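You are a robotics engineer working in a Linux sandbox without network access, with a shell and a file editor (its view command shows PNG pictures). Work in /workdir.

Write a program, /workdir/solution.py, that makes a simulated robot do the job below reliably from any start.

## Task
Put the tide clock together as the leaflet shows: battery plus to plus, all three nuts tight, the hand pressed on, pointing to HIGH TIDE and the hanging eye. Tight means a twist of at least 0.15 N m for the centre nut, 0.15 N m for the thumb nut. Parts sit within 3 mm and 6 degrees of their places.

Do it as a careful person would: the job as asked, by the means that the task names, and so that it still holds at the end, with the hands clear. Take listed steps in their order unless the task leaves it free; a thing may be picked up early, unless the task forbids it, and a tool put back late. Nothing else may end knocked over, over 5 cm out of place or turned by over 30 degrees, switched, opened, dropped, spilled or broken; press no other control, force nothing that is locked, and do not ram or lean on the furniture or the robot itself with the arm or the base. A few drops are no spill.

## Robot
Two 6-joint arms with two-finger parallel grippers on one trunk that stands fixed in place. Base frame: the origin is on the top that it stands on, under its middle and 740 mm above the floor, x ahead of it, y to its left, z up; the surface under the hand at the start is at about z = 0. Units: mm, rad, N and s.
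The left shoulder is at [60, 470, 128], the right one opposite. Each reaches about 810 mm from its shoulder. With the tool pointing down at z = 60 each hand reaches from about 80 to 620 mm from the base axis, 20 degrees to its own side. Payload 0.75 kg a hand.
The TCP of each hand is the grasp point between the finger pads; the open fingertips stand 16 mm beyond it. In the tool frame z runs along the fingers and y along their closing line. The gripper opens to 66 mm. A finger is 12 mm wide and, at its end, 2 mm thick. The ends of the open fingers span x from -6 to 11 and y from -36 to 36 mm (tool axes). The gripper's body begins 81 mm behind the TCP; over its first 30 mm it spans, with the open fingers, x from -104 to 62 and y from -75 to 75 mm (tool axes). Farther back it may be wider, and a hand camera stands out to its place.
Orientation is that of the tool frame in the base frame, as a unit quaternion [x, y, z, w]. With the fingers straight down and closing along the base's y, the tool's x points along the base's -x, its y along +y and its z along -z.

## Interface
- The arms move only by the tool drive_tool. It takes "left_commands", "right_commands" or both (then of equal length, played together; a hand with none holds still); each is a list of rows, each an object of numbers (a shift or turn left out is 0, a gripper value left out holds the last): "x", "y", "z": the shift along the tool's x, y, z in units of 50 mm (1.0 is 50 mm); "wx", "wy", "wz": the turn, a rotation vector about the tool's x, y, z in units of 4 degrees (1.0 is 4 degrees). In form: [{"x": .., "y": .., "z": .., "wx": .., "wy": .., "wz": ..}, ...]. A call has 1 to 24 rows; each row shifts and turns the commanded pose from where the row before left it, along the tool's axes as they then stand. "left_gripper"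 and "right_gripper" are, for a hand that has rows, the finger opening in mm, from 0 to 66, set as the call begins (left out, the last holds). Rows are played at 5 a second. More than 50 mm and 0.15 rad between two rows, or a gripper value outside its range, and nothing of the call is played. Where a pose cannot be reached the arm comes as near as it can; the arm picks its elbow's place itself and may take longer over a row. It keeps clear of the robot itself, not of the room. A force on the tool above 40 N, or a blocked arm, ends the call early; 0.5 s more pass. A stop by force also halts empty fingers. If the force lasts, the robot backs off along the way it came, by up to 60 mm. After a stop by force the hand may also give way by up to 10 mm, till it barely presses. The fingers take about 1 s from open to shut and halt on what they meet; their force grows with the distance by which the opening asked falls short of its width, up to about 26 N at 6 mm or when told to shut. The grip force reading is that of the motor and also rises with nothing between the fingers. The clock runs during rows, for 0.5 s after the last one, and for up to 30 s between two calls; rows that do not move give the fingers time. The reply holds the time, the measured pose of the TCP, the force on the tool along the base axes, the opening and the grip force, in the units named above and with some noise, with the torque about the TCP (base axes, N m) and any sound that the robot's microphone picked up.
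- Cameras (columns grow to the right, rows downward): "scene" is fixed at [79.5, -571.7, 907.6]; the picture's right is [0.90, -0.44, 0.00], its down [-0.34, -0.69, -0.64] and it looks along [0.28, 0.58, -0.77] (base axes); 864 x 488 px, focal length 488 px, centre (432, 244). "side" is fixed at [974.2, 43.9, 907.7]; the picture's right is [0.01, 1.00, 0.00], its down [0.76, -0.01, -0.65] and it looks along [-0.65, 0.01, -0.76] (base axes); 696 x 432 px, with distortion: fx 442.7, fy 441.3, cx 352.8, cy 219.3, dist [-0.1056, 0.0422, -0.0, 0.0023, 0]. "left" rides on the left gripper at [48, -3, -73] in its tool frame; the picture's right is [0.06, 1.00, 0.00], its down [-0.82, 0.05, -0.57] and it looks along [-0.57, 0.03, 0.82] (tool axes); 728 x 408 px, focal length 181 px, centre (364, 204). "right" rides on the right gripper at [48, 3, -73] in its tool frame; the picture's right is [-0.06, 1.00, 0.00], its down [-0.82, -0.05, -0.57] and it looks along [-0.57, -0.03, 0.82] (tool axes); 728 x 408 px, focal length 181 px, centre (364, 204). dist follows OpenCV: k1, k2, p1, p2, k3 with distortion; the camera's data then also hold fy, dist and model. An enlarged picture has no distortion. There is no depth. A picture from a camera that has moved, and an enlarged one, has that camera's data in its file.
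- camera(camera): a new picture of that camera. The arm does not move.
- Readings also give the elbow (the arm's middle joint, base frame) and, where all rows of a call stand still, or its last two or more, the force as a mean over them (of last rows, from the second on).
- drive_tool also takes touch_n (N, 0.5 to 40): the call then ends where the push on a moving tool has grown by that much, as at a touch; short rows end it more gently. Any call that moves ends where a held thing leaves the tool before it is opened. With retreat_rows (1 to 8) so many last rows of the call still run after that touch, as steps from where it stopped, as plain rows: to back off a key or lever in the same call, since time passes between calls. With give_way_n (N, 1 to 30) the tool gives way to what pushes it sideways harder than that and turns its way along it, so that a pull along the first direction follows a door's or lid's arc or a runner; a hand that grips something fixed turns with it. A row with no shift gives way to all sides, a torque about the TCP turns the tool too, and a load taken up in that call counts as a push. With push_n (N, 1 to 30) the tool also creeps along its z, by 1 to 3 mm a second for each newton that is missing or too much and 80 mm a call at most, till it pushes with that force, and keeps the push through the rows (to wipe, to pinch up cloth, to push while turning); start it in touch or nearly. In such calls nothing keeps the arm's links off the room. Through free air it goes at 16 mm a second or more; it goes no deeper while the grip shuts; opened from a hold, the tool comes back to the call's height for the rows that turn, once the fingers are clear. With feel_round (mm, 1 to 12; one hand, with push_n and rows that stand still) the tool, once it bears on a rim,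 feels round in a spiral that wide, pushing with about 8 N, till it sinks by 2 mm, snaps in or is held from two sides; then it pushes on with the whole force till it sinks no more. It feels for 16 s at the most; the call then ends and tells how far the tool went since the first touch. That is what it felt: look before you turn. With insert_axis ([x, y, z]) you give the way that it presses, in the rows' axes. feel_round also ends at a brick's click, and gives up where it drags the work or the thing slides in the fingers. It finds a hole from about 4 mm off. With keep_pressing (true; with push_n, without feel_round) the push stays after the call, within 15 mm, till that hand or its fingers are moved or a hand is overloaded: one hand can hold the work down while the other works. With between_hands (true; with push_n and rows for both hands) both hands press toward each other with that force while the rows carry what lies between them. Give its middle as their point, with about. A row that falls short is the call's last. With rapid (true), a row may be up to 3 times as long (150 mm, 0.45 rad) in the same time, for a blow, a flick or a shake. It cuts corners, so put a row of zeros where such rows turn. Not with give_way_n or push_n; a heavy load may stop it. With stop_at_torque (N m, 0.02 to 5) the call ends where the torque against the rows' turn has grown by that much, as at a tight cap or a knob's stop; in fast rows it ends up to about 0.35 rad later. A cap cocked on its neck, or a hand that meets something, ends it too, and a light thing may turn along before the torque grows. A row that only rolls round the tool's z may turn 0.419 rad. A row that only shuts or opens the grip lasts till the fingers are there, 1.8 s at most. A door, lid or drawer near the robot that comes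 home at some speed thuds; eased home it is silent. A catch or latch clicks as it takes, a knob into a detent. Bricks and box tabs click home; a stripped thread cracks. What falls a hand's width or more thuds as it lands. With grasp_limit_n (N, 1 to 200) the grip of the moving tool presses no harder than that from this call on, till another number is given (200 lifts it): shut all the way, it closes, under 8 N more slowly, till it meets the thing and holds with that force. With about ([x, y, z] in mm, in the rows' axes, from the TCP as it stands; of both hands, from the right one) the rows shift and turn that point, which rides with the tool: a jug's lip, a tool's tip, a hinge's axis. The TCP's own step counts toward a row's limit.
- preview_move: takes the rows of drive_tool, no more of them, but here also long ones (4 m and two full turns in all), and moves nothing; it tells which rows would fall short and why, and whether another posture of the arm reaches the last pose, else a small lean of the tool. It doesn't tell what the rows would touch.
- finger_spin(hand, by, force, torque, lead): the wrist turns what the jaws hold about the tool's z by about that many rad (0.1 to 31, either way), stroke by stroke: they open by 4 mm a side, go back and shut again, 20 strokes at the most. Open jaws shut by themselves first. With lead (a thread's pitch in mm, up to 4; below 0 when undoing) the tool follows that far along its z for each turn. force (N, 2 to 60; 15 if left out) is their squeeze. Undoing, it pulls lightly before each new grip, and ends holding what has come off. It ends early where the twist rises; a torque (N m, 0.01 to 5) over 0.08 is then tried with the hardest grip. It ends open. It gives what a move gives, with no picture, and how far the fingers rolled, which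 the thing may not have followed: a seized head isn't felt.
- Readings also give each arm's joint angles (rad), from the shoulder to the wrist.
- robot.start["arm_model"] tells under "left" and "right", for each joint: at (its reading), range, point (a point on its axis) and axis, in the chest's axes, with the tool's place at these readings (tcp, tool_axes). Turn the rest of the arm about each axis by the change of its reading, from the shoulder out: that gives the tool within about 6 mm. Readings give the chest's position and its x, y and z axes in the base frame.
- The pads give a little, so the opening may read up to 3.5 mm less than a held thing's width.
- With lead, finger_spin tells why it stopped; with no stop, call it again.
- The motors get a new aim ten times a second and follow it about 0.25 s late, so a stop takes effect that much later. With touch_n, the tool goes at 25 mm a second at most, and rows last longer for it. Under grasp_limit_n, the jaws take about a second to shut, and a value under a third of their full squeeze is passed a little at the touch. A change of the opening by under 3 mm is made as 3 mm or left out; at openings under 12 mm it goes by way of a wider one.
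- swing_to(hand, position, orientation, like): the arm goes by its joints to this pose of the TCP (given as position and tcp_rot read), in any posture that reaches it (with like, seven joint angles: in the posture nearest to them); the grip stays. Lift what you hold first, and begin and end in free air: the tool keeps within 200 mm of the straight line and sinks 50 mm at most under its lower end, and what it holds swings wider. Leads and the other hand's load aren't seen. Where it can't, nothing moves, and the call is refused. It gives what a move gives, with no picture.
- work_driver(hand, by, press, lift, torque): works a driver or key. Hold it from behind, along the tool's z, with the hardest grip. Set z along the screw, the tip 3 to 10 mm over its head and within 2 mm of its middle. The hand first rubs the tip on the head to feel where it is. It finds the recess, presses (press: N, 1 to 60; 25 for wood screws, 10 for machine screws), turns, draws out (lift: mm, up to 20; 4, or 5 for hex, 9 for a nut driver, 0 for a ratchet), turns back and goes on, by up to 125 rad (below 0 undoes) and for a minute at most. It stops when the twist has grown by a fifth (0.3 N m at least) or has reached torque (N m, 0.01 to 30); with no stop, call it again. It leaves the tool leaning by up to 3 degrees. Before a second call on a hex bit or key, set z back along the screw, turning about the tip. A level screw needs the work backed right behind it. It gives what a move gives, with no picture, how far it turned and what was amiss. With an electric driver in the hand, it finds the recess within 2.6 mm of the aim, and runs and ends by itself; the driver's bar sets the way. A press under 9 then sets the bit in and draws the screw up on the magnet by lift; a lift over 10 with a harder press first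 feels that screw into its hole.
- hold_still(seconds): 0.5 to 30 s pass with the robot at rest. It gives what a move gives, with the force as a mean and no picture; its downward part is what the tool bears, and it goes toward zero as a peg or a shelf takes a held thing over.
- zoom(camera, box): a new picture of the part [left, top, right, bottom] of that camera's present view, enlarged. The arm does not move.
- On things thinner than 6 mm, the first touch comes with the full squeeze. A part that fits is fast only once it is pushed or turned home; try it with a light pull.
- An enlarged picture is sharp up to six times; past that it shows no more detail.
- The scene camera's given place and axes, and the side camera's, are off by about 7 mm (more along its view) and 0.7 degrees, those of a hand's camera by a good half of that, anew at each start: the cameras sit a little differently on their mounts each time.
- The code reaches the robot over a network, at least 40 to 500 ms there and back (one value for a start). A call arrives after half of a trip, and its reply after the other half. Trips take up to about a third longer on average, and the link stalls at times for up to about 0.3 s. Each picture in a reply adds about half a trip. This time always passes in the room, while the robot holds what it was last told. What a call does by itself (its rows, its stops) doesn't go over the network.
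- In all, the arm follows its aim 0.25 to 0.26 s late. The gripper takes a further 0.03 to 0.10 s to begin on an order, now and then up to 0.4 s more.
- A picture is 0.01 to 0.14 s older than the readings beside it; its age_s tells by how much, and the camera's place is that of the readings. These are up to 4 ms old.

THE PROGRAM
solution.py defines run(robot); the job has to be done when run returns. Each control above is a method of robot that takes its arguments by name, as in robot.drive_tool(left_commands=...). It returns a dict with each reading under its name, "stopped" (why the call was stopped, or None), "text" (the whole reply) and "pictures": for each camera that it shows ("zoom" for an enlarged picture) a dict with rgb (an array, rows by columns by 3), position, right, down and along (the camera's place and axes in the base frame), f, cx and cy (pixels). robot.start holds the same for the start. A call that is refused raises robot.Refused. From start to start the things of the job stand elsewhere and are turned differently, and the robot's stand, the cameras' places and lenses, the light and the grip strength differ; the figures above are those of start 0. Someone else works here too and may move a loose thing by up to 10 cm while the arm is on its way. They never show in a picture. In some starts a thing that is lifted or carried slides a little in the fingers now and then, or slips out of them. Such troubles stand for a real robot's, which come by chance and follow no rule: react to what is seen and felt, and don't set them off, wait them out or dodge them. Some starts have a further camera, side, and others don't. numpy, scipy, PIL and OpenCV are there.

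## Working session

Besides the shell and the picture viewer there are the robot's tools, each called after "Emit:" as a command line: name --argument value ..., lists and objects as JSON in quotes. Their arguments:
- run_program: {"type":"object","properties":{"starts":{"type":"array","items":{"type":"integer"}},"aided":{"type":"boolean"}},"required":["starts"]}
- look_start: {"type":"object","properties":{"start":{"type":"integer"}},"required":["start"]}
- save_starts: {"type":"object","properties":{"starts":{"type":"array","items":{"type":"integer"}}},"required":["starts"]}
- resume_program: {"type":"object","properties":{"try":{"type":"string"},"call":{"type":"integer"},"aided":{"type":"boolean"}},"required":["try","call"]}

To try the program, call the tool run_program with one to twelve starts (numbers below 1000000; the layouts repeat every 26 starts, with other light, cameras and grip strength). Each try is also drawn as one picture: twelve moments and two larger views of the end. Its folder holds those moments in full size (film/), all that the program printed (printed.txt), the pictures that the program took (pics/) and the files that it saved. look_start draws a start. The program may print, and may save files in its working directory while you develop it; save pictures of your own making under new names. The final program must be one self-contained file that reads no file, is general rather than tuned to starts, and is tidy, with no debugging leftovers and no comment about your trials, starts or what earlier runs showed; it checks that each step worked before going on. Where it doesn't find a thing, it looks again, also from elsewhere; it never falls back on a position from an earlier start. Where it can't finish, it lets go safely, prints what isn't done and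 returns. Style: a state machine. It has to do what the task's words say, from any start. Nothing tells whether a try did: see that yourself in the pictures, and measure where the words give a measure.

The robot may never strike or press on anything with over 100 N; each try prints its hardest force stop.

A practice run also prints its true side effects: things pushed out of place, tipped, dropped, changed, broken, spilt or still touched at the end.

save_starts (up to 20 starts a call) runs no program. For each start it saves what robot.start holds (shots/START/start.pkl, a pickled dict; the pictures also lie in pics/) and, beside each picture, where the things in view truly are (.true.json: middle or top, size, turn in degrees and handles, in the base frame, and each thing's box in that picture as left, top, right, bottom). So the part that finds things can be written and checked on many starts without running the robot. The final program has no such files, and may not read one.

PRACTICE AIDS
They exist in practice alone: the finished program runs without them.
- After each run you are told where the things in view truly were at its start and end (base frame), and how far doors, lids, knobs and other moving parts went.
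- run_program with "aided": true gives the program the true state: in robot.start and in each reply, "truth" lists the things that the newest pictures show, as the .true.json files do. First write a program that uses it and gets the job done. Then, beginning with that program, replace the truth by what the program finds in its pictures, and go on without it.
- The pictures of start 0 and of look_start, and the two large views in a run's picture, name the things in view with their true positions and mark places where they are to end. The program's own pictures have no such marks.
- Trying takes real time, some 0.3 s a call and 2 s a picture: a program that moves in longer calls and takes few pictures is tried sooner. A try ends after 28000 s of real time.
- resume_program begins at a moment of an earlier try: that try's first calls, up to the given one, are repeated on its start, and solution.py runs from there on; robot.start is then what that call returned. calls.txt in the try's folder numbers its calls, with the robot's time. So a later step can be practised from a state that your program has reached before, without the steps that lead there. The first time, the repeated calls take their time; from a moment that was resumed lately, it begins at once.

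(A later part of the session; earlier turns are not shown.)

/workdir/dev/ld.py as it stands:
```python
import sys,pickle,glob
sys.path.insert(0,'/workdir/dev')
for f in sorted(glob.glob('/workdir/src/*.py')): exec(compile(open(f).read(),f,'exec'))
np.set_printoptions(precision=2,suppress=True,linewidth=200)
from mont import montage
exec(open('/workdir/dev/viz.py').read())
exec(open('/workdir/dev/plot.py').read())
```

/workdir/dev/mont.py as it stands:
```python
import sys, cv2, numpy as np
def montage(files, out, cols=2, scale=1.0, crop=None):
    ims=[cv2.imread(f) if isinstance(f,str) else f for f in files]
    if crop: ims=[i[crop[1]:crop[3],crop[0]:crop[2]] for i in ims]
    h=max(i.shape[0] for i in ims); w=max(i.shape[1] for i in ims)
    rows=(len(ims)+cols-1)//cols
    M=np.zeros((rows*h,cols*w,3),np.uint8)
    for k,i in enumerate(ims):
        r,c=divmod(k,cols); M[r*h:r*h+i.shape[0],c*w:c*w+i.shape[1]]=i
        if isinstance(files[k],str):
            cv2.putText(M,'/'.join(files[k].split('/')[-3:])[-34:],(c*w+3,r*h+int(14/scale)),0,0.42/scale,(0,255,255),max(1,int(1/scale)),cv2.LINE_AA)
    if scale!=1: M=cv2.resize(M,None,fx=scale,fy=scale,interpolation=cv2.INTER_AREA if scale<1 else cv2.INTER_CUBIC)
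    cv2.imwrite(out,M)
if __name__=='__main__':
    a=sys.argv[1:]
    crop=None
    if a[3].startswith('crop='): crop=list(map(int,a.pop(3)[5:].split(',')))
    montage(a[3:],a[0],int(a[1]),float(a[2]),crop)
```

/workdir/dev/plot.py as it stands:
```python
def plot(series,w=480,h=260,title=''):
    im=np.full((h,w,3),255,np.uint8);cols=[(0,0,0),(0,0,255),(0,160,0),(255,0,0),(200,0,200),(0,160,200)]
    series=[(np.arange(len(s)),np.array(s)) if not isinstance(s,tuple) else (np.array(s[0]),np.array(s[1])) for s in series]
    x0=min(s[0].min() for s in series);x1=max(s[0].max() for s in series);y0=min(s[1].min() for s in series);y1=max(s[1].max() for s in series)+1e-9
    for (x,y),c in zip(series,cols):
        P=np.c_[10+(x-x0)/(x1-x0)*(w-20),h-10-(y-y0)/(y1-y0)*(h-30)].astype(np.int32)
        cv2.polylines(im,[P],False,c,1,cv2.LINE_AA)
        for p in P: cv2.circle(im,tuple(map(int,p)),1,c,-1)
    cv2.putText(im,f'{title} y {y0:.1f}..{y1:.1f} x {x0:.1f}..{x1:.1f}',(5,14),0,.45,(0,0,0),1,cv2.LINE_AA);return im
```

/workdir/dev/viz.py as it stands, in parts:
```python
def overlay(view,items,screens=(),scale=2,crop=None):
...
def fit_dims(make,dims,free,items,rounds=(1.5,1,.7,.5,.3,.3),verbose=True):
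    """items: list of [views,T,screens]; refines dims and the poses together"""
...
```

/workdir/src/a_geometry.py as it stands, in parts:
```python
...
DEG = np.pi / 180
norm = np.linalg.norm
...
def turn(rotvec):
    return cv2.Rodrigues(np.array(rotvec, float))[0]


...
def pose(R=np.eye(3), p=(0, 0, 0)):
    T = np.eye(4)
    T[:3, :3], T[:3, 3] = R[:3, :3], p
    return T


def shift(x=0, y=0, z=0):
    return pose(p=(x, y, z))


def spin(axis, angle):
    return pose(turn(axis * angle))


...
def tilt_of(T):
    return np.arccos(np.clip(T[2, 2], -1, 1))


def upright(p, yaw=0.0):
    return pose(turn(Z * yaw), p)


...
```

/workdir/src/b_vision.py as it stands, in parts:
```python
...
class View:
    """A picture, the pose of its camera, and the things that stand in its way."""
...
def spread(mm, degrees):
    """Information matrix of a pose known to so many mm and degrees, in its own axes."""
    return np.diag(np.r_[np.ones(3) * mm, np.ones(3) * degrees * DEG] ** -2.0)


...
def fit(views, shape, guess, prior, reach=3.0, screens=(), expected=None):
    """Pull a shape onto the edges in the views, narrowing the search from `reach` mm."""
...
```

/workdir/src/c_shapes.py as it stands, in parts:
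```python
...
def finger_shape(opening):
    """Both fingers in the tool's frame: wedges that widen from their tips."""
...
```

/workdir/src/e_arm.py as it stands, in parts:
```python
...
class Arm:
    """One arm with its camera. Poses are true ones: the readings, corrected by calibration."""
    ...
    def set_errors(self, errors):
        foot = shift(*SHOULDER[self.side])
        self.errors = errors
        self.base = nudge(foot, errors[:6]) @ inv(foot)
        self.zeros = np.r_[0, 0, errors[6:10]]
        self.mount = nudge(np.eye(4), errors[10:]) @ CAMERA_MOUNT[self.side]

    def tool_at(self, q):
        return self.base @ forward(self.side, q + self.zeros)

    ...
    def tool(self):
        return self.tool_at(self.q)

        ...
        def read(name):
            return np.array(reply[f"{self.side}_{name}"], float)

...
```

Emit:
run_program --starts '[26,27,28,29,30,31,32,33,34,35,36,37]' --aided true

```text
start 26: the program ran to its end; ended at 194 s after 106 calls; force stops 0; side effects: none; picture: runs/012_start26/film.png
truly, at the start (base frame, mm): tide clock back middle [344.0, 102.0, 35.0], turned -88.0 degrees; clock movement middle [254.0, 509.0, 30.0], turned -166.0 degrees; tide dial middle [385.0, 340.0, 26.0], turned -90.0 degrees; porthole rim middle [360.0, -149.0, 27.0], turned -180.0 degrees; battery middle [348.0, 264.0, 15.0], turned 18.0 degrees; centre nut middle [357.0, -56.0, 14.0], turned 81.0 degrees; clock hand middle [527.0, 487.0, 6.0], turned -89.0 degrees; thumb nut middle [182.0, -159.0, 7.0], turned -150.0 degrees; thumb nut middle [198.0, -306.0, 15.0], turned 95.0 degrees; movement board middle [335.0, 360.0, 10.0], turned -90.0 degrees; porthole board middle [323.0, -188.0, 4.0], turned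 -93.0 degrees; tide clock leaflet middle [593.0, 115.0, 133.0], turned -86.0 degrees
truly, at the end (base frame, mm): tide clock back middle [344.0, 102.0, 35.0], turned -88.0 degrees; clock movement middle [254.0, 509.0, 30.0], turned -166.0 degrees; tide dial middle [385.0, 340.0, 26.0], turned -90.0 degrees; porthole rim middle [360.0, -149.0, 27.0], turned -180.0 degrees; battery middle [348.0, 264.0, 15.0], turned 18.0 degrees; centre nut middle [357.0, -56.0, 14.0], turned 81.0 degrees; clock hand middle [527.0, 487.0, 6.0], turned -89.0 degrees; thumb nut middle [182.0, -159.0, 7.0], turned -150.0 degrees; thumb nut middle [198.0, -306.0, 15.0], turned 95.0 degrees; movement board middle [335.0, 360.0, 10.0], turned -90.0 degrees; porthole board middle [323.0, -188.0, 4.0], turned -93.0 degrees
truly, parts that move: radio tuning knob turns from 0 (shut) to 270 (open) degrees: 0 at the start, 0 to 0 on the way, 0 at the end
159 9

start 27: the program ran to its end; ended at 219 s after 108 calls; force stops 0; side effects: none; picture: runs/012_start27/film.png
truly, at the start (base frame, mm): tide clock back middle [265.0, 37.0, 35.0], turned -91.0 degrees; clock movement middle [318.0, 473.0, 31.0], turned -133.0 degrees; tide dial middle [343.0, 306.0, 26.0], turned -92.0 degrees; porthole rim middle [325.0, -165.0, 27.0], turned 146.0 degrees; battery middle [114.0, 243.0, 7.0], turned -57.0 degrees; centre nut middle [41.0, -72.0, 6.0], turned -162.0 degrees; clock hand middle [344.0, 195.0, 14.0], turned 97.0 degrees; thumb nut middle [90.0, -157.0, 7.0], turned -13.0 degrees; thumb nut middle [159.0, -167.0, 15.0], turned -91.0 degrees; porthole board middle [285.0, -210.0, 4.0], turned -90.0 degrees; tide clock leaflet middle [550.0, 50.0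, 133.0], turned -90.0 degrees; movement board middle [294.0, 328.0, 10.0], turned -92.0 degrees
truly, at the end (base frame, mm): tide clock back middle [265.0, 37.0, 35.0], turned -91.0 degrees; clock movement middle [318.0, 473.0, 31.0], turned -133.0 degrees; tide dial middle [343.0, 306.0, 26.0], turned -92.0 degrees; porthole rim middle [325.0, -165.0, 27.0], turned 146.0 degrees; battery middle [114.0, 243.0, 7.0], turned -57.0 degrees; centre nut middle [41.0, -72.0, 6.0], turned -162.0 degrees; clock hand middle [344.0, 195.0, 14.0], turned 97.0 degrees; thumb nut middle [90.0, -157.0, 7.0], turned -13.0 degrees; thumb nut middle [159.0, -167.0, 15.0], turned -91.0 degrees; movement board middle [294.0, 328.0, 10.0], turned -92.0 degrees; porthole board middle [285.0, -210.0, 4.0], turned -90.0 degrees
198 17

start 28: the program ran to its end; ended at 204 s after 107 calls; force stops 0; side effects: none; picture: runs/012_start28/film.png
truly, at the start (base frame, mm): tide clock back middle [305.0, 100.0, 35.0], turned -90.0 degrees; clock movement middle [279.0, 454.0, 33.0], turned 38.0 degrees; tide dial middle [394.0, 346.0, 26.0], turned -91.0 degrees; porthole rim middle [300.0, -214.0, 27.0], turned -12.0 degrees; battery middle [321.0, 263.0, 15.0], turned 41.0 degrees; centre nut middle [300.0, -39.0, 14.0], turned -64.0 degrees; clock hand middle [459.0, 414.0, 14.0], turned -63.0 degrees; thumb nut middle [532.0, -161.0, 7.0], turned -109.0 degrees; thumb nut middle [476.0, -155.0, 9.0], turned -35.0 degrees; movement board middle [345.0, 367.0, 10.0], turned -91.0 degrees; porthole board middle [335.0, -160.0, 4.0], turned -90.0 degrees; tide clock leaflet middle [600.0, 100.0, 133.0], turned -90.0 degrees
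truly, at the end (base frame, mm): tide clock back middle [305.0, 100.0, 35.0], turned -90.0 degrees; clock movement middle [279.0, 454.0, 33.0], turned 38.0 degrees; tide dial middle [394.0, 346.0, 26.0], turned -91.0 degrees; porthole rim middle [300.0, -214.0, 27.0], turned -12.0 degrees; battery middle [321.0, 263.0, 15.0], turned 41.0 degrees; centre nut middle [300.0, -39.0, 14.0], turned -64.0 degrees; clock hand middle [459.0, 414.0, 14.0], turned -63.0 degrees; thumb nut middle [532.0, -161.0, 7.0], turned -109.0 degrees; thumb nut middle [476.0, -155.0, 9.0], turned -35.0 degrees; movement board middle [345.0, 367.0, 10.0], turned -91.0 degrees; porthole board middle [335.0, -160.0, 4.0], turned -90.0 degrees
truly, parts that move: toy piano key C5 sharp slides from 0 (shut) to 8 (open) mm: -0 at the start, -0 to -0 on the way, -0 at the end; toy piano key C5 slides from 0 (shut) to 8 (open) mm: -0 at the start, -0 to -0 on the way, -0 at the end; toy piano key D5 sharp slides from 0 (shut) to 8 (open) mm: -0 at the start, -0 to -0 on the way, -0 at the end; toy piano key D5 slides from 0 (shut) to 8 (open) mm: -0 at the start, -0 to -0 on the way, -0 at the end
165 10

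start 29: the program ran to its end; ended at 203 s after 105 calls; force stops 0; side effects: none; picture: runs/012_start29/film.png
truly, at the start (base frame, mm): tide clock back middle [337.0, 134.0, 35.0], turned -96.0 degrees; clock movement middle [348.0, 537.0, 31.0], turned -27.0 degrees; tide dial middle [386.0, 370.0, 26.0], turned -90.0 degrees; porthole rim middle [352.0, -218.0, 27.0], turned 2.0 degrees; battery middle [196.0, 308.0, 13.0], turned -168.0 degrees; centre nut middle [318.0, 8.0, 6.0], turned -72.0 degrees; clock hand middle [253.0, 504.0, 14.0], turned 97.0 degrees; thumb nut middle [181.0, -161.0, 10.0], turned 48.0 degrees; thumb nut middle [557.0, -147.0, 7.0], turned -78.0 degrees; movement board middle [336.0, 390.0, 10.0], turned -90.0 degrees; porthole board middle [321.0, -173.0, 4.0], turned -88.0 degrees; tide clock leaflet middle [596.0, 111.0, 133.0], turned -93.0 degrees
truly, at the end (base frame, mm): tide clock back middle [337.0, 134.0, 35.0], turned -96.0 degrees; clock movement middle [348.0, 537.0, 31.0], turned -27.0 degrees; tide dial middle [386.0, 370.0, 26.0], turned -90.0 degrees; porthole rim middle [352.0, -218.0, 27.0], turned 2.0 degrees; battery middle [196.0, 308.0, 13.0], turned -168.0 degrees; centre nut middle [253.0, 41.0, 6.0], turned -75.0 degrees; clock hand middle [253.0, 504.0, 14.0], turned 97.0 degrees; thumb nut middle [181.0, -161.0, 10.0], turned 48.0 degrees; thumb nut middle [557.0, -147.0, 7.0], turned -78.0 degrees; movement board middle [336.0, 390.0, 10.0], turned -90.0 degrees; porthole board middle [321.0, -173.0, 4.0], turned -88.0 degrees
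truly, parts that move: toy piano key C5 sharp slides from 0 (shut) to 8 (open) mm: -0 at the start, -0 to -0 on the way, -0 at the end; toy piano key C5 slides from 0 (shut) to 8 (open) mm: -0 at the start, -0 to -0 on the way, -0 at the end; toy piano key D5 sharp slides from 0 (shut) to 8 (open) mm: -0 at the start, -0 to -0 on the way, -0 at the end; toy piano key D5 slides from 0 (shut) to 8 (open) mm: -0 at the start, -0 to -0 on the way, -0 at the end
184 17

start 30: the program ran to its end; ended at 209 s after 104 calls; force stops 0; side effects: none; picture: runs/012_start30/film.png
truly, at the start (base frame, mm): tide clock back middle [305.0, 100.0, 35.0], turned -90.0 degrees; clock movement middle [250.0, 478.0, 33.0], turned -122.0 degrees; tide dial middle [385.0, 340.0, 26.0], turned -90.0 degrees; porthole rim middle [338.0, -205.0, 27.0], turned 25.0 degrees; battery middle [321.0, 257.0, 15.0], turned 150.0 degrees; centre nut middle [327.0, -26.0, 10.0], turned -18.0 degrees; clock hand middle [397.0, 482.0, 14.0], turned -80.0 degrees; thumb nut middle [465.0, 38.0, 7.0], turned 34.0 degrees; thumb nut middle [55.0, -108.0, 7.0], turned -140.0 degrees; movement board middle [335.0, 360.0, 10.0], turned -90.0 degrees; porthole board middle [298.0, -165.0, 4.0], turned -93.0 degrees; tide clock leaflet middle [595.0, 75.0, 133.0], turned -90.0 degrees; toy piano key C5 middle [832.0, -399.0, 119.0], slid to -0.0 (shut 0.0, open 8.0)
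truly, at the end (base frame, mm): tide clock back middle [305.0, 100.0, 35.0], turned -90.0 degrees; clock movement middle [250.0, 478.0, 33.0], turned -122.0 degrees; tide dial middle [385.0, 340.0, 26.0], turned -90.0 degrees; porthole rim middle [338.0, -205.0, 27.0], turned 25.0 degrees; battery middle [321.0, 257.0, 15.0], turned 150.0 degrees; centre nut middle [327.0, -26.0, 10.0], turned -18.0 degrees; clock hand middle [397.0, 482.0, 14.0], turned -80.0 degrees; thumb nut middle [465.0, 38.0, 7.0], turned 34.0 degrees; thumb nut middle [55.0, -108.0, 7.0], turned -140.0 degrees; movement board middle [335.0, 360.0, 10.0], turned -90.0 degrees; porthole board middle [298.0, -165.0, 4.0], turned -93.0 degrees
truly, parts that move: toy piano key C5 slides from 0 (shut) to 8 (open) mm: -0 at the start, -0 to -0 on the way, -0 at the end
170 9

start 31: the program ran to its end; ended at 225 s after 105 calls; force stops 0; side effects: none; picture: runs/012_start31/film.png
truly, at the start (base frame, mm): tide clock back middle [305.0, 100.0, 35.0], turned -90.0 degrees; clock movement middle [296.0, 450.0, 33.0], turned -140.0 degrees; tide dial middle [385.0, 340.0, 26.0], turned -90.0 degrees; porthole rim middle [382.0, -120.0, 27.0], turned 40.0 degrees; battery middle [304.0, 236.0, 15.0], turned 95.0 degrees; centre nut middle [183.0, -53.0, 10.0], turned 88.0 degrees; clock hand middle [500.0, 416.0, 6.0], turned 177.0 degrees; thumb nut middle [448.0, 26.0, 7.0], turned -176.0 degrees; thumb nut middle [224.0, -277.0, 15.0], turned -178.0 degrees; movement board middle [335.0, 360.0, 10.0], turned -90.0 degrees; porthole board middle [330.0, -151.0, 4.0], turned -84.0 degrees; tide clock leaflet middle [600.0, 118.0, 133.0], turned -89.0 degrees
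truly, at the end (base frame, mm): tide clock back middle [305.0, 100.0, 35.0], turned -90.0 degrees; clock movement middle [296.0, 450.0, 33.0], turned -140.0 degrees; tide dial middle [385.0, 340.0, 26.0], turned -90.0 degrees; porthole rim middle [354.0, -139.0, 27.0], turned 45.0 degrees; battery middle [304.0, 236.0, 15.0], turned 95.0 degrees; centre nut middle [183.0, -53.0, 10.0], turned 88.0 degrees; clock hand middle [500.0, 416.0, 6.0], turned 177.0 degrees; thumb nut middle [448.0, 26.0, 7.0], turned -176.0 degrees; thumb nut middle [224.0, -277.0, 15.0], turned -178.0 degrees; movement board middle [335.0, 360.0, 10.0], turned -90.0 degrees; porthole board middle [330.0, -151.0, 4.0], turned -84.0 degrees
197 16

start 32: the program ran to its end; ended at 225 s after 107 calls; force stops 0; side effects: none; picture: runs/012_start32/film.png
truly, at the start (base frame, mm): tide clock back middle [305.0, 100.0, 35.0], turned -90.0 degrees; clock movement middle [202.0, 471.0, 30.0], turned 124.0 degrees; tide dial middle [395.0, 350.0, 26.0], turned -92.0 degrees; porthole rim middle [371.0, -189.0, 27.0], turned 99.0 degrees; battery middle [111.0, 294.0, 7.0], turned -96.0 degrees; centre nut middle [143.0, -36.0, 6.0], turned -39.0 degrees; clock hand middle [381.0, 501.0, 14.0], turned -56.0 degrees; thumb nut middle [149.0, -105.0, 7.0], turned -52.0 degrees; thumb nut middle [458.0, -31.0, 15.0], turned 32.0 degrees; movement board middle [346.0, 372.0, 10.0], turned -92.0 degrees; porthole board middle [351.0, -148.0, 4.0], turned -91.0 degrees; tide clock leaflet middle [599.0, 118.0, 133.0], turned -89.0 degrees
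truly, at the end (base frame, mm): tide clock back middle [305.0, 100.0, 35.0], turned -90.0 degrees; clock movement middle [202.0, 471.0, 30.0], turned 124.0 degrees; tide dial middle [395.0, 350.0, 26.0], turned -92.0 degrees; porthole rim middle [371.0, -189.0, 27.0], turned 99.0 degrees; battery middle [111.0, 294.0, 7.0], turned -96.0 degrees; centre nut middle [143.0, -36.0, 6.0], turned -39.0 degrees; clock hand middle [381.0, 501.0, 14.0], turned -56.0 degrees; thumb nut middle [149.0, -105.0, 7.0], turned -52.0 degrees; thumb nut middle [458.0, -31.0, 15.0], turned 32.0 degrees; movement board middle [346.0, 372.0, 10.0], turned -92.0 degrees; porthole board middle [351.0, -148.0, 4.0], turned -91.0 degrees
186 13

start 33: the program ran to its end; ended at 212 s after 107 calls; force stops 0; side effects: none; picture: runs/012_start33/film.png
truly, at the start (base frame, mm): tide clock back middle [320.0, 95.0, 35.0], turned -92.0 degrees; clock movement middle [288.0, 516.0, 29.0], turned -95.0 degrees; tide dial middle [385.0, 340.0, 26.0], turned -90.0 degrees; porthole rim middle [350.0, -131.0, 27.0], turned -164.0 degrees; battery middle [224.0, 370.0, 15.0], turned -54.0 degrees; centre nut middle [286.0, -29.0, 14.0], turned -46.0 degrees; clock hand middle [272.0, 394.0, 14.0], turned -179.0 degrees; thumb nut middle [188.0, -301.0, 11.0], turned -66.0 degrees; thumb nut middle [171.0, -146.0, 15.0], turned 114.0 degrees; movement board middle [335.0, 360.0, 10.0], turned -90.0 degrees; porthole board middle [301.0, -155.0, 4.0], turned -88.0 degrees; toy piano key C5 middle [832.0, -399.0, 119.0], slid to -0.0 (shut 0.0, open 8.0)
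truly, at the end (base frame, mm): tide clock back middle [320.0, 95.0, 35.0], turned -92.0 degrees; clock movement middle [288.0, 516.0, 29.0], turned -95.0 degrees; tide dial middle [385.0, 340.0, 26.0], turned -90.0 degrees; porthole rim middle [350.0, -131.0, 27.0], turned -164.0 degrees; battery middle [224.0, 370.0, 15.0], turned -54.0 degrees; centre nut middle [286.0, -29.0, 14.0], turned -46.0 degrees; clock hand middle [272.0, 394.0, 14.0], turned -179.0 degrees; thumb nut middle [188.0, -301.0, 11.0], turned -66.0 degrees; thumb nut middle [171.0, -146.0, 15.0], turned 114.0 degrees; movement board middle [335.0, 360.0, 10.0], turned -90.0 degrees; porthole board middle [301.0, -155.0, 4.0], turned -88.0 degrees
truly, parts that move: toy piano key C5 slides from 0 (shut) to 8 (open) mm: -0 at the start, -0 to -0 on the way, -0 at the end
190 21

start 34: the program ran to its end; ended at 237 s after 108 calls; force stops 0; side effects: none; picture: runs/012_start34/film.png
truly, at the start (base frame, mm): tide clock back middle [311.0, 78.0, 35.0], turned -86.0 degrees; clock movement middle [331.0, 473.0, 33.0], turned 180.0 degrees; tide dial middle [385.0, 340.0, 26.0], turned -90.0 degrees; porthole rim middle [347.0, -204.0, 27.0], turned -81.0 degrees; battery middle [206.0, 328.0, 15.0], turned -59.0 degrees; centre nut middle [144.0, 4.0, 6.0], turned -38.0 degrees; clock hand middle [325.0, 571.0, 6.0], turned -86.0 degrees; thumb nut middle [218.0, -118.0, 15.0], turned 122.0 degrees; thumb nut middle [150.0, -147.0, 7.0], turned -162.0 degrees; movement board middle [335.0, 360.0, 10.0], turned -90.0 degrees; porthole board middle [331.0, -168.0, 4.0], turned -91.0 degrees; tide clock leaflet middle [600.0, 100.0, 133.0], turned -90.0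 degrees; toy piano key C5 middle [832.0, -399.0, 119.0], slid to -0.0 (shut 0.0, open 8.0)
truly, at the end (base frame, mm): tide clock back middle [311.0, 78.0, 35.0], turned -86.0 degrees; clock movement middle [331.0, 473.0, 33.0], turned 180.0 degrees; tide dial middle [385.0, 340.0, 26.0], turned -90.0 degrees; porthole rim middle [347.0, -204.0, 27.0], turned -81.0 degrees; battery middle [206.0, 328.0, 15.0], turned -59.0 degrees; centre nut middle [144.0, 4.0, 6.0], turned -38.0 degrees; clock hand middle [325.0, 571.0, 6.0], turned -86.0 degrees; thumb nut middle [218.0, -118.0, 15.0], turned 122.0 degrees; thumb nut middle [150.0, -147.0, 7.0], turned -162.0 degrees; movement board middle [335.0, 360.0, 10.0], turned -90.0 degrees; porthole board middle [331.0, -168.0, 4.0], turned -91.0 degrees
truly, parts that move: toy piano key C5 slides from 0 (shut) to 8 (open) mm: -0 at the start, -0 to -0 on the way, -0 at the end
188 10

start 35: the program ran to its end; ended at 247 s after 107 calls; force stops 0; side effects: none; picture: runs/012_start35/film.png
truly, at the start (base frame, mm): tide clock back middle [316.0, 37.0, 35.0], turned -91.0 degrees; clock movement middle [331.0, 512.0, 29.0], turned -138.0 degrees; tide dial middle [356.0, 331.0, 26.0], turned -85.0 degrees; porthole rim middle [379.0, -201.0, 27.0], turned -88.0 degrees; battery middle [216.0, 327.0, 15.0], turned 4.0 degrees; centre nut middle [305.0, -77.0, 14.0], turned -15.0 degrees; clock hand middle [290.0, 419.0, 14.0], turned 128.0 degrees; thumb nut middle [237.0, -213.0, 15.0], turned -30.0 degrees; thumb nut middle [56.0, -174.0, 7.0], turned 17.0 degrees; movement board middle [305.0, 346.0, 10.0], turned -85.0 degrees; porthole board middle [334.0, -202.0,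 4.0], turned -88.0 degrees; toy piano key C5 middle [832.0, -449.0, 119.0], slid to -0.0 (shut 0.0, open 8.0)
truly, at the end (base frame, mm): tide clock back middle [316.0, 37.0, 35.0], turned -91.0 degrees; clock movement middle [377.0, 558.0, 25.0], turned -133.0 degrees; tide dial middle [356.0, 331.0, 26.0], turned -85.0 degrees; porthole rim middle [379.0, -201.0, 27.0], turned -88.0 degrees; battery middle [216.0, 327.0, 15.0], turned 4.0 degrees; centre nut middle [305.0, -77.0, 14.0], turned -15.0 degrees; clock hand middle [290.0, 419.0, 14.0], turned 128.0 degrees; thumb nut middle [237.0, -213.0, 15.0], turned -30.0 degrees; thumb nut middle [56.0, -174.0, 7.0], turned 17.0 degrees; movement board middle [305.0, 346.0, 10.0], turned -85.0 degrees; porthole board middle [334.0, -202.0, 4.0], turned -88.0 degrees
truly, parts that move: toy piano key C5 slides from 0 (shut) to 8 (open) mm: -0 at the start, -0 to -0 on the way, -0 at the end
204 18

start 36: the program ran to its end; ended at 232 s after 105 calls; force stops 0; side effects: none; picture: runs/012_start36/film.png
truly, at the start (base frame, mm): tide clock back middle [346.0, 96.0, 35.0], turned -94.0 degrees; clock movement middle [376.0, 575.0, 25.0], turned 12.0 degrees; tide dial middle [385.0, 340.0, 26.0], turned -90.0 degrees; porthole rim middle [383.0, -158.0, 27.0], turned -92.0 degrees; battery middle [140.0, -10.0, 7.0], turned -78.0 degrees; centre nut middle [288.0, -80.0, 14.0], turned -174.0 degrees; clock hand middle [211.0, 549.0, 6.0], turned -11.0 degrees; thumb nut middle [196.0, -236.0, 10.0], turned 118.0 degrees; thumb nut middle [197.0, -168.0, 9.0], turned 70.0 degrees; movement board middle [335.0, 360.0, 10.0], turned -90.0 degrees; porthole board middle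 [338.0, -157.0, 4.0], turned -92.0 degrees
truly, at the end (base frame, mm): tide clock back middle [346.0, 96.0, 35.0], turned -94.0 degrees; clock movement middle [376.0, 575.0, 25.0], turned 12.0 degrees; tide dial middle [385.0, 340.0, 26.0], turned -90.0 degrees; porthole rim middle [383.0, -158.0, 27.0], turned -92.0 degrees; battery middle [140.0, -10.0, 7.0], turned -78.0 degrees; centre nut middle [288.0, -80.0, 14.0], turned -174.0 degrees; clock hand middle [211.0, 549.0, 6.0], turned -11.0 degrees; thumb nut middle [196.0, -236.0, 10.0], turned 118.0 degrees; thumb nut middle [197.0, -168.0, 9.0], turned 70.0 degrees; movement board middle [335.0, 360.0, 10.0], turned -90.0 degrees; porthole board middle [338.0, -157.0, 4.0], turned -92.0 degrees
199 16

start 37: the program ran to its end; ended at 211 s after 106 calls; force stops 0; side effects: none; picture: runs/012_start37/film.png
truly, at the start (base frame, mm): tide clock back middle [311.0, 92.0, 35.0], turned -93.0 degrees; clock movement middle [249.0, 451.0, 33.0], turned 82.0 degrees; tide dial middle [388.0, 348.0, 26.0], turned -91.0 degrees; porthole rim middle [371.0, -135.0, 27.0], turned 52.0 degrees; battery middle [376.0, 267.0, 15.0], turned 156.0 degrees; centre nut middle [173.0, 0.0, 6.0], turned 141.0 degrees; clock hand middle [412.0, 446.0, 14.0], turned -177.0 degrees; thumb nut middle [194.0, -127.0, 9.0], turned -49.0 degrees; thumb nut middle [212.0, -271.0, 15.0], turned -25.0 degrees; movement board middle [338.0, 369.0, 10.0], turned -91.0 degrees; porthole board middle [335.0, -160.0, 4.0], turned -90.0 degrees; tide clock leaflet middle [593.0, 112.0, 133.0], turned -91.0 degrees
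truly, at the end (base frame, mm): tide clock back middle [311.0, 92.0, 35.0], turned -93.0 degrees; clock movement middle [249.0, 451.0, 33.0], turned 82.0 degrees; tide dial middle [388.0, 348.0, 26.0], turned -91.0 degrees; porthole rim middle [371.0, -135.0, 27.0], turned 52.0 degrees; battery middle [376.0, 267.0, 15.0], turned 156.0 degrees; centre nut middle [173.0, 0.0, 6.0], turned 141.0 degrees; clock hand middle [412.0, 446.0, 14.0], turned -177.0 degrees; thumb nut middle [194.0, -127.0, 9.0], turned -49.0 degrees; thumb nut middle [212.0, -271.0, 15.0], turned -25.0 degrees; movement board middle [338.0, 369.0, 10.0], turned -91.0 degrees; porthole board middle [335.0, -160.0, 4.0], turned -90.0 degrees
185 17
```

```bash
cd /workdir; grep -v "^left\|^right\|^fingers" runs/012*/out.txt | sed 's/  */ /g; s/\] \[.*\]/]/; s/runs.012_//'; du -sh runs
```

```text
start26/out.txt:[1.84 2.96 3.71 1.11 1.09 1.91 2.56 1.55 0.71] 82 5
start26/out.txt:[0.69 1.01 0.69 0.98 1.08 1.24 0.59 0.83 1.25] 137 9
start27/out.txt:[0.75 2.32 1.44 1.47 1.95 1.55 0.95 2.24] 111 13
start27/out.txt:[1.1 0.9 1.44 1.44 1.15 2.16 1.49 1.11 0.31] 180 17
start27/out.txt:centre nut the right arm has no free way to [ 6. -107. 80.]
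start28/out.txt:[0.83 3.41 2.91 4.42 2.35 2.01 5.21 1.82 2.15] 79 5
start28/out.txt:[2.17 1.16 1.66 0.86 1.52 0.58 0.58 1.91 0.8 ] 134 10
start29/out.txt:[1.33 1.18 2.72 3.58 1.69 1.28 1.68 2.4 0.62] 103 12
start29/out.txt:[0.77 1.63 0.75 1.12 0.38 1.01 0.59 1.28 0.96] 161 16
start30/out.txt:[2.84 3.17 1.79 1.54 1.35 1.54 1.18 1.33 3.31] 85 5
start30/out.txt:[0.75 0.81 1.28 1.04 1.88 0.79 1.65 0.67 1.36] 145 9
start30/out.txt:thumb nut8 the right arm has no free way to [ 17. -125. 88.]
start31/out.txt:[1.08 2.29 2.75 4.2 2.11 1.29 2.23 1.51 1.01] 103 9
start31/out.txt:[1.3 0.77 1.5 0.9 2.25 1.61 1.28 1.31 2.37] 173 16
start32/out.txt:[0.77 1.62 2.61 2.56 0.65 1.07 0.71 0.81 0.84] 85 5
start32/out.txt:[2.02 1.09 0.34 1.99 1.25 1.53 2.67 1.93] 157 13
start33/out.txt:[1.04 0.51 0.84 1.6 0.96 1.53 0.87 1.01 0.8 ] 104 17
start33/out.txt:[0.68 1.1 1.53 2.39 1.46 0.61 0.74 1.73 3.65] 166 21
start34/out.txt:[1.62 2.69 3.12 0.88 1.75 1.27 1.25 2.06 1.91] 94 6
start34/out.txt:[2.08 1.6 1.13 1.31 1.29 1.84 2.05 1.13 1.13] 162 10
start35/out.txt:[1.37 1. 2.16 1.18 4. 0.82 1.29 1.07 1.29] 100 10
start35/out.txt:[0.41 1.62 2.41 1.21 2.46 0.45 1.08 0.62] 177 18
start36/out.txt:[0.95 0.64 1.81 1.14 0.59 0.57 1.07 1.25 2.7 ] 105 9
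start36/out.txt:[0.94 0.79 1.24 0.44 1.44 1.22 1.09 1.16 1.24] 170 16
start37/out.txt:[2.12 1.35 2.29 1.64 1.84 1.7 3.88] 101 13
start37/out.txt:[1.18 0.52 0.7 0.89 1.02 1.23 0.93 0.51 1.2 ] 162 17
1000M	runs
```

```bash
cd /workdir && df -h . | tail -1; du -sh runs/012_start26/*
cat > dev/data.py <<'E'
exec(open('/workdir/dev/ld.py').read())
def bare_arm(h,e):
    a=Arm.__new__(Arm);a.side=h;a.set_errors(e);a.obstacles=[];a.held=None;return a
def unpack(d,a):
    v=View(dict(rgb=cv2.imdecode(d['png'],1),right=X,down=Y,along=Z,position=0*Z,f=d['f'],cx=d['centre'][0]+.5,cy=d['centre'][1]+.5))
    v.q=d['q'];v.tool=a.tool_at(v.q);v.T=v.tool@a.mount;v.screens=[(finger_shape(d.get('opening',66)),v.tool,1. if a.errors.any() else 8.)];v.tag=d['tag'];v.side=d['side'];v.truth=d.get('truth');return v
def load(s,tag,raw=False):
    data,truth,err=pickle.load(open(f'/workdir/runs/012_start{s}/data.pkl','rb'))
    arms={h:bare_arm(h,e*(not raw)) for h,e in err.items()}
    return [unpack(d,arms[d['side']]) for d in data if tag in d['tag']],truth,arms
E
rm -rf runs/012_start*/film runs/012_start*/pics runs/00[89]* runs/01[01]*
cat > tmp/v.py <<'E'
exec(open('/workdir/dev/data.py').read())
V,tr,_=load(29,'survey')
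montage([v.rgb[...,::-1] for v in V],'tmp/a.png',3,.7)
E
python3 tmp/v.py
```

```text
/dev/vda        252G  2.4G   79G   3% /
4.0K	runs/012_start26/calls.txt
19M	runs/012_start26/data.pkl
3.4M	runs/012_start26/film
1.4M	runs/012_start26/film.png
4.0K	runs/012_start26/out.txt
22M	runs/012_start26/pics
4.0K	runs/012_start26/printed.txt
40K	runs/012_start26/solution.py
```

View /workdir/tmp/a.png

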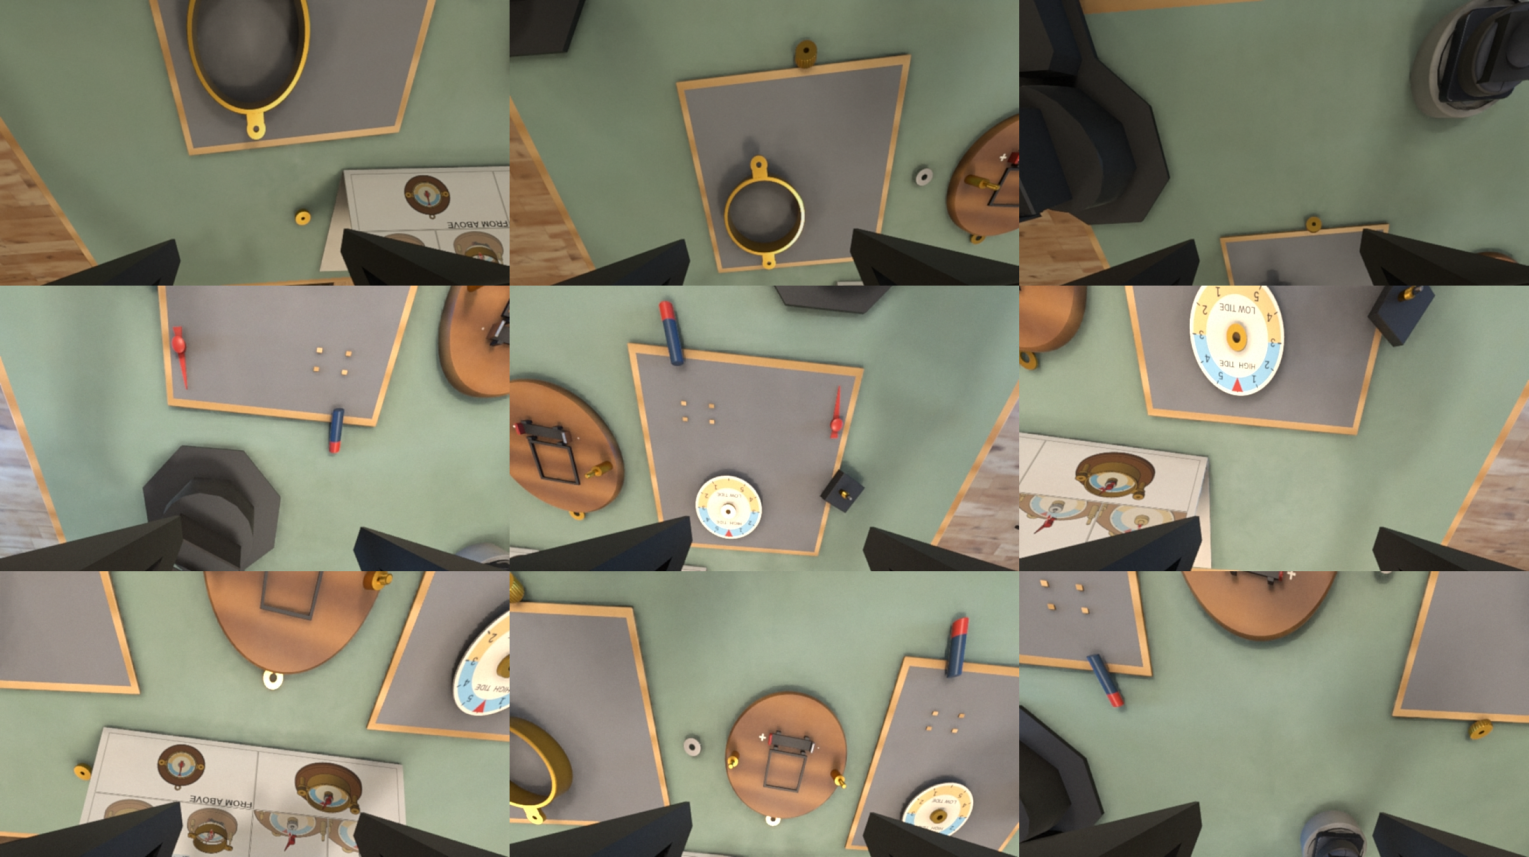

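```bash
cd /workdir && cat > dev/m2.py <<'E'
exec(open('/workdir/dev/data.py').read())
import inspect
def dflt(f): return {k:p.default for k,p in inspect.signature(f).parameters.items()}
J={'battery':(battery_shape,dflt(battery_shape),lambda c,y,r:upright(c,y+np.pi*r.integers(2))@spin(Y,np.pi/2+r.normal()*.1)),
'movement':(movement_shape,dflt(movement_shape),lambda c,y,r:upright(c,y+np.pi/2)@pose(turn(r.normal(size=3)*[.12,.12,0]*r.integers(2)))@shift(-9,0,-25)),
'dial':(dial_shape,dflt(dial_shape),lambda c,y,r:upright(c,y+np.pi/2)@shift(z=-5.5)),
'centre nut':(nut_shape,dict(R=11,h=11,rb=4.3,Rk=11.3),lambda c,y,r:upright(c,y)@pose(turn(r.normal(size=3)*[.3,.3,0]*r.integers(2)))@shift(z=-5.5)),
'thumb nut':(nut_shape,dict(R=11.5,h=13,rb=3.3,Rk=11.8),lambda c,y,r:upright(c,y)@pose(turn(r.normal(size=3)*[.3,.3,0]*r.integers(2)))@shift(z=-6.5)),
'hand':(hand_shape,dflt(hand_shape),lambda c,y,r:upright(c,y+np.pi/2)@shift(-12,0,-5.5)),
'rim':(rim_shape,dflt(rim_shape),lambda c,y,r:upright(c,y+np.pi/2)@shift(z=-19))}
rng=np.random.default_rng(0);ims=[];poses={}
for name in sys.argv[1:]:
    mk,d,guess=J[name];items=[];sh=mk(**d)
    for s in range(26,38):
        V,tr,arms=load(s,name)
        for tag in sorted({v.tag for v in V}):
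            W=[v for v in V if v.tag==tag];t=W[-1].truth
            if len(W)<2 or norm(np.subtract(W[0].truth['centre'],t['centre']))>2: continue
            f=max([fit(W,sh,shift(*rng.normal(size=3))@guess(np.array(t['centre']),t['yaw']*DEG,rng),spread(8,10),4) for _ in range(14)],key=lambda f:f.count)
            poses[s,tag]=f.T
            if t['tilt']==0 or name in('battery','movement'): items.append([W,f.T,[]]);items[-1][0][0].s=s
    print(name,end=' ');d=fit_dims(lambda d:mk(**d),d,[k for k in d if k not in('h1','h3')],items,rounds=(1.5,1,.7,.5,.3,.3))
    out=[]
    for W,T,_ in items:
        f=fit(W,mk(**d),T,spread(8,10),1);out.append(f"{W[0].s}:{f.share:.2f},z{f.T[2,3]:.1f},t{tilt_of(f.T)/DEG:.1f}")
    print('  ',' '.join(out))
    ims+=[overlay(it[0][0],[(mk(**d),it[1])],[],1,(144,0,584,408)) for it in (items[0],items[3])]
pickle.dump(poses,open(f'/workdir/tmp/poses_{sys.argv[1]}.pkl','wb'))
montage(ims,f'/workdir/tmp/{sys.argv[1][0]}.png',4,.85)
E
(python3 dev/m2.py battery movement dial hand > tmp/o1 2>&1 &  python3 dev/m2.py "centre nut" "thumb nut" rim > tmp/o2 2>&1; wait); cat tmp/o1 tmp/o2
```

```text
battery share 0.71 r=6.983(0.00) l=24.945(0.01) band=11.431(0.01)
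   26:0.75,z14.9,t88.7 27:0.70,z7.0,t90.5 28:0.73,z15.2,t89.2 29:0.76,z12.9,t103.5 30:0.66,z14.8,t92.5 31:0.62,z15.7,t92.3 32:0.82,z6.8,t89.1 33:0.66,z15.1,t90.3 34:0.65,z15.3,t90.3 35:0.77,z15.3,t89.3 36:0.67,z7.0,t89.1 37:0.69,z14.5,t89.9
movement share 0.75 a=22.018(0.00) h=18.486(0.05) r1=3.763(0.01) r2=2.773(0.01) h2=41.902(0.07) r3=1.605(0.01)
   26:0.71,z5.5,t13.4 27:0.69,z5.1,t13.2 28:0.85,z9.7,t0.4 29:0.67,z10.4,t13.1 30:0.86,z9.1,t0.4 31:0.80,z9.7,t0.2 32:0.58,z8.6,t10.4 33:0.77,z6.2,t11.7 34:0.75,z9.0,t0.4 35:0.88,z1.9,t0.4 36:0.80,z1.0,t0.1 37:0.73,z9.2,t0.6
dial share 0.91 R=48.984(0.01) r1=45.728(0.01) r2=32.212(0.01) t=2.331(2.67) rh=10.486(0.00) h=10.079(2.67) rb=4.233(0.01) t0=32.125(0.05) t1=45.689(0.02) tw=6.770(0.03)
   26:0.95,z21.1,t0.5 27:0.68,z20.8,t0.3 28:0.83,z20.9,t0.2 29:0.91,z21.6,t0.3 30:0.95,z21.6,t0.3 31:0.95,z21.5,t0.1 32:0.95,z21.7,t0.1 33:0.94,z21.2,t0.1 34:0.96,z21.0,t0.4 35:0.94,z21.0,t0.0 36:0.83,z21.1,t0.1 37:0.93,z21.6,t0.4
hand share 0.88 R=7.003(0.00) h=9.805(0.06) t=1.772(0.05) w0=3.734(0.01) w1=0.625(0.94) w2=3.298(0.02) w3=4.931(0.02) L=40.002(9.96) B=15.996(0.01)
   26:0.93,z2.5,t0.5 27:0.88,z7.7,t0.4 28:0.96,z8.2,t0.1 29:0.92,z9.1,t0.3 30:0.96,z8.7,t0.4 31:0.76,z2.1,t0.2 32:0.71,z8.9,t0.3 33:0.94,z8.4,t0.6 34:0.85,z-0.9,t0.8 35:0.94,z8.4,t0.4 36:0.71,z1.6,t1.1 37:0.92,z8.9,t0.8
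centre nut share 0.9 R=10.947(0.00) h=9.646(0.09) rb=4.325(0.01) Rk=10.866(10.00)
   26:0.91,z9.7,t0.3 28:0.75,z9.2,t1.0 29:0.00,z0.2,t12.1 32:0.90,z1.4,t0.5 33:0.93,z9.3,t0.2 34:0.91,z1.3,t0.3 35:0.92,z9.8,t0.1 36:0.92,z10.2,t0.4 37:0.90,z1.4,t0.2
thumb nut share 0.86 R=11.467(0.00) h=12.466(0.05) rb=3.320(0.00) Rk=11.381(10.00)
   26:0.74,z0.7,t1.7 26:0.90,z8.7,t0.2 27:0.84,z1.8,t1.5 27:0.88,z8.6,t0.3 28:0.91,z1.0,t0.1 29:0.88,z1.2,t0.2 30:0.90,z0.9,t0.0 31:0.74,z-0.3,t1.2 31:0.93,z8.6,t0.4 32:0.73,z0.7,t0.8 32:0.80,z12.9,t0.4 33:0.88,z7.1,t0.4 34:0.87,z8.3,t0.4 34:0.88,z0.4,t0.3 35:0.90,z8.7,t0.0 35:0.90,z0.1,t0.4 37:0.88,z8.8,t0.2
rim share 0.89 ri=50.911(0.01) ro=53.805(0.03) rl=54.591(0.01) h=37.788(2.43) hl=37.809(2.43) z0=0.788(2.43) re=10.067(0.01) he=37.827(2.43) hb=30.224(2.43) rb=3.400(0.01) w=8.848(0.01)
   26:0.86,z8.1,t0.4 27:0.91,z8.1,t0.1 28:0.93,z7.9,t0.1 29:0.90,z8.8,t0.1 30:0.92,z8.8,t0.1 31:0.92,z8.7,t0.3 32:0.80,z8.8,t0.1 33:0.91,z8.5,t0.1 34:0.92,z8.5,t0.0 35:0.94,z8.4,t0.2 36:0.79,z8.8,t0.4 37:0.93,z8.3,t0.2
```

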